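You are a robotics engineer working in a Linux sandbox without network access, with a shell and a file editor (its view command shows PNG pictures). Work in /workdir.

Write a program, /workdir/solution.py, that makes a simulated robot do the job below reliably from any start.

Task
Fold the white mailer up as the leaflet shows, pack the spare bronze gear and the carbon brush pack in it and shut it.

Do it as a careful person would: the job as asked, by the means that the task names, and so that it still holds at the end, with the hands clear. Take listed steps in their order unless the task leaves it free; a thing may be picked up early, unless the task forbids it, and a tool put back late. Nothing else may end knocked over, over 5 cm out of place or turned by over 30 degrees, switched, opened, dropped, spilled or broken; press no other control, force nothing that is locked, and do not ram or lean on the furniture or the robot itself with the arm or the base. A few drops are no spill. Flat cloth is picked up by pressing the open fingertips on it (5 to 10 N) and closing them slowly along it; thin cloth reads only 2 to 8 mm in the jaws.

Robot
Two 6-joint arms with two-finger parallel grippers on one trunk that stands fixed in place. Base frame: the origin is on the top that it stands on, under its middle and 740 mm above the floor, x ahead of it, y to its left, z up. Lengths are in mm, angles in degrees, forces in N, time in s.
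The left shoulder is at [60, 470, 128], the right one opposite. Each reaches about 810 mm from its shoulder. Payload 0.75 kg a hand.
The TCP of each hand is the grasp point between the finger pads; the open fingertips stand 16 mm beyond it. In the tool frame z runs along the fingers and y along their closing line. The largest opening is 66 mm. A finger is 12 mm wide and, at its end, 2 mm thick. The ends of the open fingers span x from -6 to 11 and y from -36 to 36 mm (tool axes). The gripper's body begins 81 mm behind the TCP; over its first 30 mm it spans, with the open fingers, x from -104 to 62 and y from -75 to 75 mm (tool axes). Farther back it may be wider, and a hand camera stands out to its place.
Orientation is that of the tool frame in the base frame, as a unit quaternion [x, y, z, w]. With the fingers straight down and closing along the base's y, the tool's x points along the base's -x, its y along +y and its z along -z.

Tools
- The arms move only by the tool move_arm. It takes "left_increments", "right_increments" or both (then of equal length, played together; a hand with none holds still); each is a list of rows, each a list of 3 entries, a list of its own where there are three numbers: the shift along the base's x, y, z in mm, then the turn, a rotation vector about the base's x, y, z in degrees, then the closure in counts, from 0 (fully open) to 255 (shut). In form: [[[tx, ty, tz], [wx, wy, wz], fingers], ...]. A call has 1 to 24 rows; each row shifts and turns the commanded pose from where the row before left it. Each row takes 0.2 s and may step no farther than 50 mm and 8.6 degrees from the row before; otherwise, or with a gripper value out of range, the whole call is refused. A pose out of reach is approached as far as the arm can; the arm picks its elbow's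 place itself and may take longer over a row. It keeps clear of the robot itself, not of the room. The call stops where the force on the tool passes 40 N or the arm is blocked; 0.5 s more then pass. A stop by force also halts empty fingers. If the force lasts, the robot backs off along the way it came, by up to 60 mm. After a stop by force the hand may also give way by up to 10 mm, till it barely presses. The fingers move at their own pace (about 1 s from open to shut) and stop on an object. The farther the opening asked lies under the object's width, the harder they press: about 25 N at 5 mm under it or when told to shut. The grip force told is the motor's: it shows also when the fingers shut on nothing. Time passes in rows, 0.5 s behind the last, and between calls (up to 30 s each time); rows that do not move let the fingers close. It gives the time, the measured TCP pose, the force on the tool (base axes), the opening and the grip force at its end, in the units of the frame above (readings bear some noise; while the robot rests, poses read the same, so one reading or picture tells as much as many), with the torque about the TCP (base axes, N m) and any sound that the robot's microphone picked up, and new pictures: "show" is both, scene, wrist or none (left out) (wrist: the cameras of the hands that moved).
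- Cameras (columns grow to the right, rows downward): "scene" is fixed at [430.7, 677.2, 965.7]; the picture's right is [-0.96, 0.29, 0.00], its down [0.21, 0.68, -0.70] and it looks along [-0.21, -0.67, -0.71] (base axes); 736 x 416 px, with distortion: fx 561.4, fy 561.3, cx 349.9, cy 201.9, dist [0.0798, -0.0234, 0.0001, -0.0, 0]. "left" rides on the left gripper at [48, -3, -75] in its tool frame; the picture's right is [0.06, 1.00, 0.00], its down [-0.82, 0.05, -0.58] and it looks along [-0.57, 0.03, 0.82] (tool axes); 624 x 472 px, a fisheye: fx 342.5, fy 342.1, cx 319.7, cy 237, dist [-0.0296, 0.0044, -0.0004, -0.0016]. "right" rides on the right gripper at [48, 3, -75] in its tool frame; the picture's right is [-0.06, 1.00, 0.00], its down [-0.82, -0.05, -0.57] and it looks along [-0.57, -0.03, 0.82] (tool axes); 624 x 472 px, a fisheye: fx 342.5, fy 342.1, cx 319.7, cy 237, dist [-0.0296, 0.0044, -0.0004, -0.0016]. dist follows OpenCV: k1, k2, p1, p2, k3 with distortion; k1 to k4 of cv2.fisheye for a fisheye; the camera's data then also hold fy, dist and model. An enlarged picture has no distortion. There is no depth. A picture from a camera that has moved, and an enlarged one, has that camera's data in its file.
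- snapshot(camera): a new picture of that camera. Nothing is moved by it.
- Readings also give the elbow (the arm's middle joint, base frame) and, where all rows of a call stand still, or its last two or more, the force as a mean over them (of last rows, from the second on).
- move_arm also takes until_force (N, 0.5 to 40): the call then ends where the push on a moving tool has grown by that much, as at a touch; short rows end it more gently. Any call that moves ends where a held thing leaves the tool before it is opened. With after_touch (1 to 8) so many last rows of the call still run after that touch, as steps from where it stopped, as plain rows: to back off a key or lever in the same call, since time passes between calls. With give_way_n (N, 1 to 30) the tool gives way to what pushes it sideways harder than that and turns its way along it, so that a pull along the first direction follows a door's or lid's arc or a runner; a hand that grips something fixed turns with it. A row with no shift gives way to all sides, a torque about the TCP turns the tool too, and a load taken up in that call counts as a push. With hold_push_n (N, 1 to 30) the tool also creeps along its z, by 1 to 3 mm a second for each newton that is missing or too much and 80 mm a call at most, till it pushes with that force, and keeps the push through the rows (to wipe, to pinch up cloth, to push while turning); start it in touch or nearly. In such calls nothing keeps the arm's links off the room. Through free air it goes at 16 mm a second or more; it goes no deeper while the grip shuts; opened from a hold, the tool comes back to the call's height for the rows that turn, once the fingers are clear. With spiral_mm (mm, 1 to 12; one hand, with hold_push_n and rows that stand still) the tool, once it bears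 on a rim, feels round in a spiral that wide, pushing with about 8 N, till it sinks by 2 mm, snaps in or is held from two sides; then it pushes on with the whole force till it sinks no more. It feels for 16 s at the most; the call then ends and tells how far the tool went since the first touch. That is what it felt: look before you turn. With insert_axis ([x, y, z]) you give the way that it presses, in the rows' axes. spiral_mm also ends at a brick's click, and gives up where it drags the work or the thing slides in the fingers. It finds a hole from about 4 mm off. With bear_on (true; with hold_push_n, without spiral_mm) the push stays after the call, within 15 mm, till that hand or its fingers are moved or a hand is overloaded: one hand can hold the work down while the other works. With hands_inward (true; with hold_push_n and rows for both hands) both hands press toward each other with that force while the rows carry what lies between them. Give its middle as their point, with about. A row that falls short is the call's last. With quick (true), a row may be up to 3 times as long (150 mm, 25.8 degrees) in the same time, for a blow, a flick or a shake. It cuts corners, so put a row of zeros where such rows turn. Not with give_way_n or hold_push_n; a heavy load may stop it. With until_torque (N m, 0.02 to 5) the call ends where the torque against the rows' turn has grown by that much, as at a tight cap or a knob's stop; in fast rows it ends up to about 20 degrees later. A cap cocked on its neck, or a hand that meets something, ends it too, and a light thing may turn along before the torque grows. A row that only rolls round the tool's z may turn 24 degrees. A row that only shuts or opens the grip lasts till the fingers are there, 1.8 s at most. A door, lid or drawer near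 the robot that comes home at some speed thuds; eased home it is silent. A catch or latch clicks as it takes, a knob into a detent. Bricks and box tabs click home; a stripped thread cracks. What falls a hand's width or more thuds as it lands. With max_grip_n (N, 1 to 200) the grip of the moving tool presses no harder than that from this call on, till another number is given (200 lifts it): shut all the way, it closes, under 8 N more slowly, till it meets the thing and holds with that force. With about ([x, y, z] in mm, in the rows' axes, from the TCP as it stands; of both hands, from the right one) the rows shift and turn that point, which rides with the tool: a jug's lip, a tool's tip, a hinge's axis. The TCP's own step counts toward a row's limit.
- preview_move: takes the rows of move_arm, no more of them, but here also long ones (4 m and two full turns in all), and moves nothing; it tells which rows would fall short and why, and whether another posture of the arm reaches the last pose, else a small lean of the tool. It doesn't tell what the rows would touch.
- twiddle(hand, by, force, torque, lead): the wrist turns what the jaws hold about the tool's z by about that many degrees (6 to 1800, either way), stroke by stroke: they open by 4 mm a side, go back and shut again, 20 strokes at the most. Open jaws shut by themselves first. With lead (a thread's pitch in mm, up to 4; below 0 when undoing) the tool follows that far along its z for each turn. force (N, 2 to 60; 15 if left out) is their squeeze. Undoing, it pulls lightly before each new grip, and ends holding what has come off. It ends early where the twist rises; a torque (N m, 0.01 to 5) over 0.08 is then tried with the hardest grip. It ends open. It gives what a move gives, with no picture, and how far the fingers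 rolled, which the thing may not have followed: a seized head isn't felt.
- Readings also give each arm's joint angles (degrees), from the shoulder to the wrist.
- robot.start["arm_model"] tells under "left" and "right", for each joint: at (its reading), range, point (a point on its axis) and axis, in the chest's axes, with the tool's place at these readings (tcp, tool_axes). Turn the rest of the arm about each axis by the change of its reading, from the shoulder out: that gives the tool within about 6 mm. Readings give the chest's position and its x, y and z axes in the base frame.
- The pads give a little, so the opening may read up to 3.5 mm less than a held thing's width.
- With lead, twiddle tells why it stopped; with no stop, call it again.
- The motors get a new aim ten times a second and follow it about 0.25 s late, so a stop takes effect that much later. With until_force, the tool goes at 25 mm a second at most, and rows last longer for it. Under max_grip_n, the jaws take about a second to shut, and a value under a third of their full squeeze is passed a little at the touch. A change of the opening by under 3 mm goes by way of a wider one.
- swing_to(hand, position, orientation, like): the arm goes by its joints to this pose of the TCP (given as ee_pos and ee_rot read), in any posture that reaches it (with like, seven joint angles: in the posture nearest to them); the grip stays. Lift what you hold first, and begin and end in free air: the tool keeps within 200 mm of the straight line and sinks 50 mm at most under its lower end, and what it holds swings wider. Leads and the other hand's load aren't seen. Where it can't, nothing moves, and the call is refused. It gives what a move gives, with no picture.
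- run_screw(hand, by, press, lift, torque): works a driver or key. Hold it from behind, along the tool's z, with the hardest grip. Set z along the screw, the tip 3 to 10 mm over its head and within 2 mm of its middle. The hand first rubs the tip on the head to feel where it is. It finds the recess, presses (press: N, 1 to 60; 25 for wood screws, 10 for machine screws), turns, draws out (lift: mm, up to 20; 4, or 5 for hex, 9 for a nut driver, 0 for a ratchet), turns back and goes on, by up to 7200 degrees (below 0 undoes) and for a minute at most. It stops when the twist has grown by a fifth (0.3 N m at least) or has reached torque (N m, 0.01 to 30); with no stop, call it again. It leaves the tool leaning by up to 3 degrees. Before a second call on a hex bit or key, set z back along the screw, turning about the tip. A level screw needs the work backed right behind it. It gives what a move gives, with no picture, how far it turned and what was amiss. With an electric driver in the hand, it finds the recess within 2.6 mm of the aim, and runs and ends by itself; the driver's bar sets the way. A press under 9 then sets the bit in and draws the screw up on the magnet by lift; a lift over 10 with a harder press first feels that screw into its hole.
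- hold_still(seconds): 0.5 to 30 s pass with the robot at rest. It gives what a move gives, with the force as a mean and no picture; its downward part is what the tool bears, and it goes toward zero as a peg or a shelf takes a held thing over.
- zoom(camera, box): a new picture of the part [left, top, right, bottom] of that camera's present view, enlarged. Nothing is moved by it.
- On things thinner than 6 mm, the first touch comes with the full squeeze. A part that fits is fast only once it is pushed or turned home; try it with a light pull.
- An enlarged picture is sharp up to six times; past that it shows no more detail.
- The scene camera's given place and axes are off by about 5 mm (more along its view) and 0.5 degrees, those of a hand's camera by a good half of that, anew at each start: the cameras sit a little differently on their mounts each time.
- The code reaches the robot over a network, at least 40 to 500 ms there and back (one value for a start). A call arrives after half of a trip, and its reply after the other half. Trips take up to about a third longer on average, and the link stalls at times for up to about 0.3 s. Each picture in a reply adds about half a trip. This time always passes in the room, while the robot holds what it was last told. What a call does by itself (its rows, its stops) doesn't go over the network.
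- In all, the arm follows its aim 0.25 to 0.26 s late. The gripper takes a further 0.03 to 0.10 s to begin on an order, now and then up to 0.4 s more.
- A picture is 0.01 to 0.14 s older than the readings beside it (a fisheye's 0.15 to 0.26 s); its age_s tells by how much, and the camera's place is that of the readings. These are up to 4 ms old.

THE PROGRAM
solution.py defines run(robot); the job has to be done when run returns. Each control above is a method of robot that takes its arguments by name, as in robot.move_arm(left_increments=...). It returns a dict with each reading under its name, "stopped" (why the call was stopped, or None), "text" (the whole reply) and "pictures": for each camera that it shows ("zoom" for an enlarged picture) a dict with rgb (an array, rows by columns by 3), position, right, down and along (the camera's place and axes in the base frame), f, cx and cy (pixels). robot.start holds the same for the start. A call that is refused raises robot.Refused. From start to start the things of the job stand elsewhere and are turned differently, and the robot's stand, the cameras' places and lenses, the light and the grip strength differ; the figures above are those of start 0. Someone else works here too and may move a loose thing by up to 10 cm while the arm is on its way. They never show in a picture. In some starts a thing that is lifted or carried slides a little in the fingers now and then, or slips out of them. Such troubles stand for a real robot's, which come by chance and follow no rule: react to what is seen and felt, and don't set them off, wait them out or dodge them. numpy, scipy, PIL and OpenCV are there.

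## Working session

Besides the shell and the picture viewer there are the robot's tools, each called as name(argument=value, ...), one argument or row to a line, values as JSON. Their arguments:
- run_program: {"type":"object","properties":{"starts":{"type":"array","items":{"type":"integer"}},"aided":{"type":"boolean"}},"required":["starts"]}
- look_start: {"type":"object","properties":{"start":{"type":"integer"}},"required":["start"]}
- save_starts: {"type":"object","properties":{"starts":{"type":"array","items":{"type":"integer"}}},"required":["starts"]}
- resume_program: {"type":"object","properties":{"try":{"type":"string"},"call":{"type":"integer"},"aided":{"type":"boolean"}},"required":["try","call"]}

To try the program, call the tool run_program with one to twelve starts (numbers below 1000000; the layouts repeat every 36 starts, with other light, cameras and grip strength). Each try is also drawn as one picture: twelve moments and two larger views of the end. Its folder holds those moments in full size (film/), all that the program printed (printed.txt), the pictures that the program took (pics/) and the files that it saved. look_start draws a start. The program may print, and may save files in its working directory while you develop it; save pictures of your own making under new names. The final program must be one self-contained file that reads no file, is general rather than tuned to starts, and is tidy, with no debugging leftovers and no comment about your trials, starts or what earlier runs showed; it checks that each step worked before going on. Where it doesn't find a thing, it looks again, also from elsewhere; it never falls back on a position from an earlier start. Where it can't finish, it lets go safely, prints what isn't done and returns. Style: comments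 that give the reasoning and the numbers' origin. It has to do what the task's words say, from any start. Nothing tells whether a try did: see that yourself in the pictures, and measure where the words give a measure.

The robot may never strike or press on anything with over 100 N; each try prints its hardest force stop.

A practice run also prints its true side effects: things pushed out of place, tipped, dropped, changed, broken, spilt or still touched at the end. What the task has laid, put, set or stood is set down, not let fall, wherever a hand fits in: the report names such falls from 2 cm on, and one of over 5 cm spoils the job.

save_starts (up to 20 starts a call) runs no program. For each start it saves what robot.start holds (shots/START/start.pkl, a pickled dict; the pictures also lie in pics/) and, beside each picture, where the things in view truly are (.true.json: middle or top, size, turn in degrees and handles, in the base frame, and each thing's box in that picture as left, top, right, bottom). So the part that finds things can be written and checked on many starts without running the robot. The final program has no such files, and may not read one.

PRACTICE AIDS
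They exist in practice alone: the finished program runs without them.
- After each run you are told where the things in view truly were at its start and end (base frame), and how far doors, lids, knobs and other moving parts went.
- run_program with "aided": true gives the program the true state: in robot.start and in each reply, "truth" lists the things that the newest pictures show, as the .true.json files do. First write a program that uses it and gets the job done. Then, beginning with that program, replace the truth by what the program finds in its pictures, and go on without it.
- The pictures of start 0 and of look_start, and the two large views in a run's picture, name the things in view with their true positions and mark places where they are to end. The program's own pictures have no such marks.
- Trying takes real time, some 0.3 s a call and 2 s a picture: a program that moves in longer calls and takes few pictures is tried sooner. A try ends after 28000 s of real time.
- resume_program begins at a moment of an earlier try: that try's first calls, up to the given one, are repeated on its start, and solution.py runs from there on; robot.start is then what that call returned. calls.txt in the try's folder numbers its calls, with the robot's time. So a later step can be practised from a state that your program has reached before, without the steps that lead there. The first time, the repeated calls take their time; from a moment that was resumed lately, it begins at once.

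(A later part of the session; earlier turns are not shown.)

```bash
cd /workdir; ls; ls src dev; wc -l src/*.py dev/*.py
```

```text
dev
geo.py
pics
runs
sheet.py
shots
solution.py
src
start0
dev:
base0.py
base1.py
build.py
cam.py
common.py
debug.py
e1.py
e10.py
e11.py
e12.py
e13.py
e14.py
e15.py
e16.py
e17.py
e18.py
e19.py
e2.py
e20.py
e3.py
e4.py
e5.py
e6.py
e7.py
e8.py
e9.py
errfit.py
fake.py
fitcam.py
kin.py
last.sh
model.py
mont.py
off.py

src:
10_geometry.py
20_mailer.py
30_arm.py
40_tracker.py
50_rig.py
60_moves.py
   87 src/10_geometry.py
   76 src/20_mailer.py
  140 src/30_arm.py
  254 src/40_tracker.py
  156 src/50_rig.py
   86 src/60_moves.py
   32 dev/base0.py
   68 dev/base1.py
    8 dev/build.py
   17 dev/cam.py
   20 dev/common.py
   78 dev/debug.py
   17 dev/e1.py
   37 dev/e10.py
   24 dev/e11.py
   36 dev/e12.py
   10 dev/e13.py
   24 dev/e14.py
   21 dev/e15.py
   12 dev/e16.py
   15 dev/e17.py
   26 dev/e18.py
   21 dev/e19.py
   19 dev/e2.py
   61 dev/e20.py
   14 dev/e3.py
    9 dev/e4.py
   22 dev/e5.py
   19 dev/e6.py
   17 dev/e7.py
   32 dev/e8.py
   27 dev/e9.py
   36 dev/errfit.py
   69 dev/fake.py
   67 dev/fitcam.py
   29 dev/kin.py
   41 dev/model.py
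   12 dev/mont.py
    6 dev/off.py
 1745 total
```

```bash
cd /workdir; cat dev/e20.py; cat dev/common.py; cat dev/debug.py
```

```text
def side_R(s, deg): return lean(s, deg, -90 * s)
def hem_point(s, o, t, i, rho, v, z=1.5):
    k = '+' if s > 0 else '-'
    P, T = panel_poses({'outer' + k: o, 'top' + k: t, 'inner' + k: i})['inner' + k]
    return P @ np.array([s * (148.1 + rho), v, z]) + T
def closure(w): return 255 * (1 - w / 66)
def by_finger(point, R, w, toward):
    y = R[:, 1] * np.sign(R[:, 1] @ toward)
    return Aim(point - w / 2 * y, R, closure(w))
def prebend(rig, s, hand, v=-20):
    f = Flap((202.7 * s, v), (-s, 0), 57, 1.)
    get_under(rig, hand, f, side_R(s, 15), side_R(s, 33))
    def held(o, t, i, rho=13, f=0):
        return Aim(hem_point(s, o, t, i, rho, v), side_R(s, 90 - o - t - i), SHUT, f * np.array([-s * cosd(o), 0, -sind(o)]))
    R = side_R(s, 35)
    rig.move(step=10, touch=HANDS, **{hand: [by_finger(hem_point(s, o, 3, i, rho, v, 0), R, w, s * EX)
             for o, i, rho, w in ((6, 38, 44, 66), (9, 42, 35, 52), (10, 42, 24, 38), (10, 42, 14, 24))]})
    rig.move(step=4, touch=HANDS, **{hand: Aim(hem_point(s, 12, 3, 40, 13, v), R, closure(14))})
    rig.grip(hand, SHUT)
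    rig.move(step=12, touch=HANDS, **{hand: [held(35, 5, 40), held(65, 3, 25), held(96, 0, 10)]})
    checkpoint(rig, 'g')
    rig.move(step=12, touch=HANDS, **{hand: [held(60, 8, 55), held(35, 12, 85), held(26, 12, 100, f=3)]})
    rig.move(step=6, touch=HANDS, **{hand: held(26, 14, 98, f=7)})
    def reach(): return np.linalg.norm((rig.local(hand)[0] - (83.3 * s, v, 1.5))[[0, 2]])
    r0 = reach()
    for f in (10, 11.5, 13, 14.5, 16, 17.5):
        rig.move(step=3, touch=HANDS, **{hand: held(26, 20, 92, f=f)}); log('   r', round(reach() - r0, 1))
        if reach() < r0 - 3: break
    rig.move(step=12, touch=HANDS, **{hand: [held(35, 75, 22), held(45, 55, 35)]})
    a = held(45, 55, 35); a.grip = closure(30); b = held(45, 55, 30, 75); b.grip = closure(40)
    rig.move(step=20, **{hand: [a, b]})
def roll(rig, s, hand, o, t, i, v=-20):
    def pusher(o, t, i, rho, w, ln, off=0): return by_finger(hem_point(s, o, t, i, rho, v, -off - 1), side_R(s, ln), w, -s * EX)
    def both(zo, t, i, rho):
        a, b = np.array([85.3 * s, v, zo]), hem_point(s, 90, t, i, rho, v, -.5)
        return Aim((a + b) / 2, side_R(s, np.degrees(np.arctan2(b[2] - a[2], abs(b[0] - a[0])))), closure(np.linalg.norm(b - a)))
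    def outer(u, z, w, ln): return by_finger(np.array([s * u, v, z]), side_R(s, ln), w, s * EX)
    rig.move(step=25, **{hand: [pusher(o, t, i, 75, 62, 20, 25), outer(185, 45, 62, 33)]})
    rig.move(step=10, touch=HANDS, **{hand: [outer(160, 45, 62, 33), outer(118, 44, 49, 33)]})
    rig.move(step=10, touch=HANDS, **{hand: [outer(100, 44, 47, 33), outer(85.3, 44, 47, 31)]})
    rig.move(step=7, touch=HANDS, **{hand: [both(40, 70, 45, 36)]})
    rig.move(step=7, touch=HANDS, **{hand: [both(30, 78, 58, 40)]})
    rig.move(step=7, touch=HANDS, **{hand: [both(17, 86, 72, 47)]})
    V = side_R(s, 0)
    rig.move(step=4, touch=HANDS, **{hand: Aim((77.5 * s, v, 13), V, closure(17))})
    checkpoint(rig, 'p')
    rig.move(step=4, touch=HANDS, **{hand: Aim((80 * s, v, 12), V, closure(10))})
@guarded
def run(robot):
    rig = restore(robot, '/workdir/runs/012_start32/ck_cal.pkl'); tr = rig.tracker
    L = side_R(1, 33)
    rig.move(right=lower_finger((-207, -20, 40), side_R(-1, 15)), left=Aim((62, -15, 40), L, SHUT))
    hold_down(rig, 'left', (62, -15), L, 15)
    prebend(rig, -1, 'right'); checkpoint(rig, 'a')
    o, t, i = A('left outer wall') or 45, A('left wall top') or 60, A('left inner wall')
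    if t < 35: return
    roll(rig, -1, 'right', o, t, i); checkpoint(rig, 'b')
    V = side_R(-1, 0)
    rig.grip('right', 150)
    rig.move(right=[Aim((-80, -20, 90), V), Aim((-140, -20, 110), lean(-1, 25, 90), OPEN)], step=25)
    see(rig, 'zoom', 'right', w=120); checkpoint(rig, 'c')
def lean(side, deg, roll=0, swing=0):
    R = tool_axes([-side * sind(deg), 0, -cosd(deg)], [0, -side, 0])
    return spin(EX, swing) @ R @ spin(EZ, roll)
def calibrate(rig):
    for h in HANDS:
        cam = Camera(rig.robot.start['pictures'][h]); cam.q = rig.arms[h].q.copy(); rig.tracker.see_fingers(cam, h)
    views = [(70, 10, 150, 0, 0, 0), (120, -20, 110, 25, 70, 0), (130, 20, 100, 30, -70, 0), (110, -60, 90, 15, 0, 20), (160, 0, 70, 25, 0, 0)]
    for u, v, z, ln, roll, sw in views:
        rig.move(**{h: Aim((s * max(u, 115), v, z), lean(s, ln, roll * s, sw), OPEN) for h, s in (('left', 1), ('right', -1))})
        rig.look('left', 'right')
    rig.look('scene')
    for h in HANDS:
        c = rig.arms[h].calibration; log(h, np.degrees(c[:10]), c[10:13], np.degrees(c[13:]))
def leaning(deg, toward, jaws):
    """tool leaning by deg toward a compass direction (0=+u, 90=+v); jaws = direction of tool y"""
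    return tool_axes([-sind(deg) * cosd(toward), -sind(deg) * sind(toward), -cosd(deg)], jaws)
def now(n): return DBG['truth'].get('white mailer ' + n, {'now': None})['now']
def A(n): return now(n) or 0
def sync(rig, spread=2):
    rig.tracker.expect(spread, **{SHORT[n[13:]]: t['now'] for n, t in DBG['truth'].items() if 'now' in t and n[13:] in SHORT})


# ---------------------------------------------------------------- DEV harness
import pickle, os, traceback, time
T0 = time.time()
np.set_printoptions(precision=1, suppress=True, linewidth=170)
DBG = dict(calls=0, truth={}, fresh=set(), n=0)
def log(*a):
    with open('log.txt', 'a') as f: print(*a, file=f)
SHORT = {'front wall': 'front', 'back wall': 'back', 'lid': 'lid', 'tuck flap': 'flap'}
for _k, _s in (('right', '+'), ('left', '-')):
    SHORT.update({_k + ' front ear': 'front ear' + _s, _k + ' back ear': 'back ear' + _s, _k + ' outer wall': 'outer' + _s,
                  _k + ' wall top': 'top' + _s, _k + ' inner wall': 'inner' + _s, _k + ' lid wing': 'wing' + _s})
def abbr(n): return n.replace('front ear', 'fe').replace('back ear', 'be').replace('outer', 'o').replace('inner', 'i').replace('top', 't').replace('wing', 'w')
def debug_call(rig, tool):
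    DBG['calls'] += 1; DBG['clock'] = rig.reply.get('clock', DBG.get('clock'))
    DBG['fresh'] = set()
    for t in rig.reply.get('truth', []):
        DBG['truth'][t['name']] = t; DBG['fresh'].add(t['name'])
    for l in rig.reply['text'].split('\n'):
        if not l.startswith(('clock', 'left_', 'right_', 'chest', 'left joints', 'right joints', 'stops so far')) and 'times; it has' not in l and l.strip() not in ('', 'taken') and not l.startswith('taken'):
            log('   !', l[:200])
def truth_line():
    o = []
    for n in DBG['truth']:
        t = DBG['truth'][n]
        if n not in DBG['fresh']: continue
        if n == 'white mailer': o.insert(0, f"M({t['centre'][0]:.0f},{t['centre'][1]:.0f},{t['centre'][2]:.0f}) y{t['yaw']:.0f} t{t['tilt']}")
        elif 'now' in t and abs(t['now']) > .9: o.append(f"{abbr(SHORT[n[13:]])}={t['now']:.0f}")
    return ' '.join(o)
def debug_move(rig, paths):
    M, c = rig.tracker.frame(); o = f"#{DBG['calls']} {DBG['clock']:.0f}s/{time.time() - T0:.0f}"
    for h in paths:
        a = rig.arms[h]
        o += f" {h[0].upper()}{rig.local(h)[0]} e{M.T @ (a.pose()[0] - rig.goal[h].tip)} F{np.round(M.T @ a.force).astype(int)}" + (f" w{a.width}" if 0.3 < a.width < 65 else '') + (f' q{np.degrees(a.q[3:]).astype(int)}' if a.q[4] < .3 else '')
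    log(o, '|', truth_line())
    with open('rec.pkl', 'ab') as f:
        pickle.dump({h: (a.q, a.command, a.force, a.side, DBG['calls']) for h, a in rig.arms.items() if h in paths}, f)
def debug_match(tr, cam, source, agree, in_view, good, x):
    sd = np.sqrt(np.diag(tr.P))
    log(f"#{DBG['calls']} match {source} {agree}/{in_view} {'ok' if good else 'BAD'} ({x[0]:.1f},{x[1]:.1f}) y{np.degrees(x[2]):.1f} sd{sd[:2]}",
        ' '.join(f'{abbr(n)}={a:.0f}~{s:.0f}' for n, a, s in zip(HINGES, x[CREASES], sd[CREASES]) if abs(a) > 1 or s > 1), '|', truth_line())
    im = cv2.resize(cam.rgb[:, :, ::-1], None, fx=1, fy=1)
    px = tr.linearise(cam, source, np.r_[x, np.zeros(6)] if source != 'scene' else x)[0]
    for p in px: cv2.circle(im, (int(p[0] * 16), int(p[1] * 16)), 14, (0, 0, 255), -1, cv2.LINE_AA, 4)
    cv2.imwrite(f"m{DBG['calls']:03d}_{source}.jpg", im)
def checkpoint(rig, name):
    r, rep = rig.robot, rig.reply; rig.robot = rig.reply = None
    st = dict(rig.__dict__); st['arms'] = {h: a.__dict__ for h, a in rig.arms.items()}; st['goal'] = {h: (g.tip, g.R, g.grip, g.force) for h, g in rig.goal.items()}; st['tracker'] = {k: v for k, v in rig.tracker.__dict__.items() if k != 'arms'}
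    pickle.dump((st, DBG), open(f'ck_{name}.pkl', 'wb')); rig.robot, rig.reply = r, rep
    log(f"== checkpoint {name} call {DBG['calls']}")
def restore(robot, path):
    st, d = pickle.load(open(path, 'rb')); DBG.update(d)
    rig = Rig.__new__(Rig); rig.__dict__.update(st); rig.robot, rig.reply = robot, robot.start
    rig.goal = {h: Aim(*(g if len(g) > 2 else (*g, 0))) for h, g in st['goal'].items()}
    rig.arms = {}
    for h in HANDS:
        a = rig.arms[h] = Arm.__new__(Arm); a.__dict__.update(st['arms'][h])
    rig.tracker = Tracker.__new__(Tracker); rig.tracker.__dict__.update(st['tracker']); rig.tracker.arms = rig.arms
    return rig
def truth_place(rig, mm=1., deg=.5):
    t = DBG['truth']['white mailer']; rig.tracker.put(t['centre'][0], t['centre'][1], np.radians(t['yaw']), mm, deg)
def see(rig, *src, w=170, at=(0, 30, 30)):
    """pictures for me: zoom on the mailer, hand cameras"""
    for s in src or ('zoom',):
        if s == 'zoom':
            if 'scene' not in DBG: DBG['scene'] = rig.call('snapshot', camera='scene')['pictures']['scene']
            c = Camera(DBG['scene']); M, o = rig.tracker.frame(); P = o + M @ np.array(at, float)
            x, y = c.project(P); r = w * 1.5 * c.f[0] / np.linalg.norm(P - c.p)
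            rig.call('zoom', camera='scene', box=[int(max(0, x - r)), int(max(0, y - r * .565)), int(min(736, x + r)), int(min(416, y + r * .565))])
        else: rig.call('snapshot', camera=s)
        log(f"#{DBG['calls']} see {s} |", truth_line())
def guarded(f):
    def run(robot):
        for t in robot.start.get('truth', []): DBG['truth'][t['name']] = t
        try: f(robot)
        except Exception: log(traceback.format_exc()[-900:]); print('EXC')
    return run
```

```bash
cd /workdir; cat src/50_rig.py src/60_moves.py
```

```text
# ---------------------------------------------------------------- moving
OPEN, SHUT = 0, 255


class Trouble(Exception):
    """A step can't be done or didn't work."""


class Aim:
    """A point of a hand's path: fingertips' middle, tool axes, closure (None: as before), push (N)."""

    def __init__(self, tip, R, grip=None, force=(0, 0, 0)):
        self.tip, self.R, self.grip, self.force = np.array(tip, float), R, grip, np.array(force, float)

    def moved(self, M, origin):
        return Aim(origin + M @ self.tip, M @ self.R, self.grip, M @ self.force)

    def toward(self, other, t):
        return Aim(self.tip + t * (other.tip - self.tip), exp_rot(t * log_rot(other.R @ self.R.T)) @ self.R,
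                   other.grip, self.force + t * (other.force - self.force))


class Rig:
    """Moves the hands along paths given in the mailer's frame, and takes pictures into the tracker."""
    carrying = False

    def __init__(self, robot):
        self.robot, self.reply = robot, robot.start
        self.arms = {hand: Arm(robot.start, hand) for hand in HANDS}
        self.tracker = Tracker(self.arms)
        self.goal = {hand: Aim(*arm.pose(), OPEN) for hand, arm in self.arms.items()}     # base frame

    def call(self, tool, **arguments):
        self.reply = getattr(self.robot, tool)(**arguments)
        if 'left_ee_pos' in self.reply:
            for arm in self.arms.values():
                arm.read(self.reply)
        debug_call(self, tool)  # DEV
        return self.reply

    def local(self, hand):
        """Where a hand truly is, in the mailer's frame."""
        (M, origin), (tip, R) = self.tracker.frame(), self.arms[hand].pose()
        return M.T @ (tip - origin), M.T @ R

    def move(self, step=30.0, touch=(), frame=None, options=None, **paths):
        """left, right: an Aim or a list of them, passed together. step is the longest shift of a row.

        touch names the hands that may end up pressing on something without having been told to push.
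        """
        M, origin = frame or self.tracker.frame()
        paths = {hand: path if isinstance(path, list) else [path] for hand, path in paths.items()}
        plan, at = {hand: [] for hand in paths}, {hand: self.goal[hand] for hand in paths}
        count = max(map(len, paths.values()))
        for i in range(count):
            ends, rows = {}, 1.0
            for hand, path in paths.items():
                end = ends[hand] = path[min(i, len(path) - 1)].moved(M, origin)
                end.grip = at[hand].grip if end.grip is None else end.grip
                rows = max(rows, np.linalg.norm(end.tip - at[hand].tip) / step,
                           np.linalg.norm(end.force - at[hand].force) / 4,
                           np.degrees(np.linalg.norm(log_rot(end.R @ at[hand].R.T))) / min(7.0, 0.7 * step))
            rows = int(np.ceil(rows - 1e-6))
            shares = list(np.arange(1, rows + 1) / rows)
            if i == count - 1 and step > 12 and rows > 1:
                shares[-1:] = [1 - 0.3 / rows, 1.0]                 # ease out, or the joints overshoot
            for hand in paths:
                plan[hand] += [at[hand].toward(ends[hand], t) for t in shares]
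            at = ends
        for hand, steps in plan.items():
            arm = self.arms[hand]
            q = arm.aim
            for i, aim in enumerate(steps):
                q = arm.solve(aim.tip, aim.R, q)
                if q is None:
                    raise Trouble(f'the {hand} hand cannot reach {np.round(aim.tip)}')
                steps[i] = (q + arm.give(q, aim.force), aim.grip)
        return self.play(plan, at, touch, options)

    def swing(self, wrist=1, **aims):
        """Go by the joints through free air: this gets past the straight wrist, where poses don't tell the way."""
        M, origin = self.tracker.frame()
        aims = {hand: aim.moved(M, origin) for hand, aim in aims.items()}
        ends, rows = {}, 1
        for hand, aim in aims.items():
            arm = self.arms[hand]
            aim.grip = arm.grip if aim.grip is None else aim.grip
            ends[hand] = arm.posture(aim.tip, aim.R, wrist)
            if ends[hand] is None:
                raise Trouble(f'the {hand} hand cannot reach {np.round(aim.tip)}')
            way = [arm.forward(arm.aim + t * (ends[hand] - arm.aim)) for t in np.linspace(0, 1, 11)]
            for a, b in zip(way, way[1:]):
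                rows = max(rows, np.linalg.norm(b[0] - a[0]) / 4, np.degrees(np.linalg.norm(log_rot(b[1] @ a[1].T))) / .75)
            rows = max(rows, np.degrees(np.abs(ends[hand] - arm.aim).max()) / 10)
        rows = int(np.ceil(rows))
        shares = [*np.arange(1, rows) / rows, 1 - .3 / rows, 1]
        plan = {hand: [(self.arms[hand].aim + t * (q - self.arms[hand].aim), aims[hand].grip) for t in shares]
                for hand, q in ends.items()}
        return self.play(plan, aims)

    def play(self, plan, ends, touch=(), options=None):
        """Send joint paths as rows. False if the robot stopped on the way."""
        first, stops, count = 0, 0, len(next(iter(plan.values())))
        while first < count:
            rows = {hand + '_increments': [self.arms[hand].row(*s) for s in steps[first:first + 24]]
                    for hand, steps in plan.items()}
            reply = self.call('move_arm', **rows, **(options or {}))
            why = reply['stopped'] or ''
            if 'held thing' in why and not self.carrying:
                # Card that gives way between the jaws looks like a lost load to the robot: go on from that row.
                first += int(re.search(r'stopped in row (\d+)', reply['text']).group(1))
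                for hand in plan:
                    self.arms[hand].restart(hanging=True)
                stops += 1
                first = min(first, count - 1) if stops < 4 else first
            elif why or any('out of reach' in key for key in reply):
                for hand, arm in self.arms.items():     # a stop sets the commands to where the hands are
                    if hand in plan or 'force' in why:
                        arm.restart(hanging='force' not in why)
                        self.goal[hand] = Aim(*arm.pose(), arm.grip)
                debug_move(self, plan)  # DEV
                return False
            else:
                first += 24
        for hand in plan:
            self.goal[hand] = ends[hand]
            if hand not in touch and not ends[hand].force.any():
                self.arms[hand].trim(0.6)
        debug_move(self, plan)  # DEV
        return True

    def grip(self, hand, closure, newton=200, rows=1):
        """Move the jaws alone; returns the opening."""
        self.arms[hand].grip = self.goal[hand].grip = closure
        self.call('move_arm', max_grip_n=newton, **{hand + '_increments': [[[0] * 3, [0] * 3, closure]] * rows})
        debug_move(self, [hand])  # DEV
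        return self.arms[hand].width

    def ease(self, hand):
        """Stop pressing without moving: the command goes to where the joints stand."""
        arm = self.arms[hand]
        arm.aim, arm.side = arm.q.copy(), np.zeros(6)
        self.goal[hand] = Aim(*arm.pose(), arm.grip)
        self.call('move_arm', **{hand + '_increments': [arm.row(arm.q, arm.grip)]})
        debug_move(self, [hand])  # DEV

    def picture(self, source):
        cam = Camera(self.call('snapshot', camera=source)['pictures'][source])
        if source != 'scene':
            cam.q = self.arms[source].q.copy()
        return cam

    def look(self, *sources, share=0.6):
        return [self.tracker.update(self.picture(source), source, share) for source in sources]


# ---------------------------------------------------------------- ways to handle card
def flat(point, z=0.0):
    return np.array([point[0], point[1], z], float)


def finger_offset(R, opening=66.0):
    """From the fingertips' middle to the lowest point of the lower fingertip's pad."""
    return -opening / 2 * np.sign(R[2, 1]) * R[:, 1] - 5.5 * np.clip(R[2, 0] / .15, -1, 1) * R[:, 0]


def lower_finger(point, R, force=(0, 0, 0)):
    """The aim that puts the lower of the open fingertips at a point."""
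    return Aim(np.asarray(point, float) - finger_offset(R), R, OPEN, force)


def hold_down(rig, hand, point, R, newton=10.0):
    """Press the shut fingertips on card that lies on the table."""
    low = CARD + 5 * abs(R[2, 0])           # a tilted fingertip meets the card with its corner
    rig.move(**{hand: Aim(flat(point, low + 15), R, SHUT)})
    rig.move(step=5, **{hand: [Aim(flat(point, low + 2), R), Aim(flat(point, low), R, force=-newton * EZ)]})


def bending(angle):
    """The springy part of a first bend (degrees); the rest of it stays in the crease."""
    return min(angle, 6.3 + 0.45 * angle)


class Flap:
    """A flap that lies on the table, and the fingertip's places about its crease."""

    def __init__(self, edge, inward, radius, stiffness):
        self.inward, self.radius, self.stiffness = flat(inward), radius, stiffness
        self.crease = flat(edge) + radius * self.inward

    def point(self, angle, past):
        """A point at this angle about the crease, so many mm past the flap's edge."""
        return self.crease + (self.radius - past) * (sind(angle) * EZ - cosd(angle) * self.inward)

    def path(self, R, *places):
        return [lower_finger(self.point(angle, past), R) for angle, past in places]

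    def sweep(self, R, *places, strut=0.0):
        """The same with the push that the crease asks for, and one of strut newtons toward the crease."""
        return [lower_finger(self.point(a, past), R, self.stiffness * bending(a) / (self.radius - past)
                             * (cosd(a) * EZ + sind(a) * self.inward)
                             + strut * (cosd(a) * self.inward - sind(a) * EZ)) for a, past in places]


def lag(rig, hand):
    """How far a hand stays behind its goal, in the mailer's frame."""
    return rig.tracker.frame()[0].T @ (rig.goal[hand].tip - rig.arms[hand].pose()[0])


def catch_edge(rig, hand, flap, R):
    """Bring the outer of the open fingers to bear on a flat flap's cut edge, and lift that edge a little.

    The fingertip is set on the table and strained toward the edge. As the load comes off, it slides up to the edge.
    """
    for out in (3, 4, 2, 5):
        rig.move(**{hand: lower_finger(flap.point(0, -out) + 12 * EZ, R)})
        rig.tracker.may_have_slid(1.5, .5)
        rig.look(hand)
        flap.crease[2] = 0
        rig.move(step=4, touch=[hand], **{hand: [lower_finger(flap.point(0, -out) + z * EZ, R) for z in (3, 1, -1.5)]})
        flap.crease[2] = np.clip((rig.local(hand)[0] + finger_offset(R))[2], -1, 2.5)
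        rig.move(step=8, touch=[hand], **{hand: [lower_finger(flap.point(0, past) - EZ, R) for past in (-out, 0, 4)]})
        rig.move(step=8, touch=[hand], **{hand: [lower_finger(flap.point(0, 4) + z * EZ, R)
                                                 for z in (-.6, -.3, 0, .5, 1.5, 4, 7)]})
        held = lag(rig, hand) @ flap.inward
        if held > 2.2:
            return
    raise Trouble('a flap could not be lifted off the table')


def get_under(rig, hand, flap, steep, shallow):
    """Get the outer of the open fingers under a flat flap; it ends there, with the flap at about 30 degrees.

    The fingertip, set on the table, bears on the cut edge, and friction takes the edge up with it. The crease
    keeps some of that bend, so the next pass finds a gap, and the edge lies on the finger's pad.
    """
    catch_edge(rig, hand, flap, steep)
    rig.move(step=8, touch=[hand], **{hand: flap.sweep(steep, (7, 0), strut=4) + flap.sweep(steep, *[(a, 0) for a in range(12, 62, 7)], strut=7)})
    rig.move(step=14, **{hand: flap.path(steep, (50, -12)) + flap.path(shallow, (20, -14), (5, -9))})
    rig.move(step=7, touch=[hand], **{hand: flap.path(shallow, (4, 0), (5, 7)) + flap.sweep(shallow, (14, 8), (24, 8), (32, 8))})
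```

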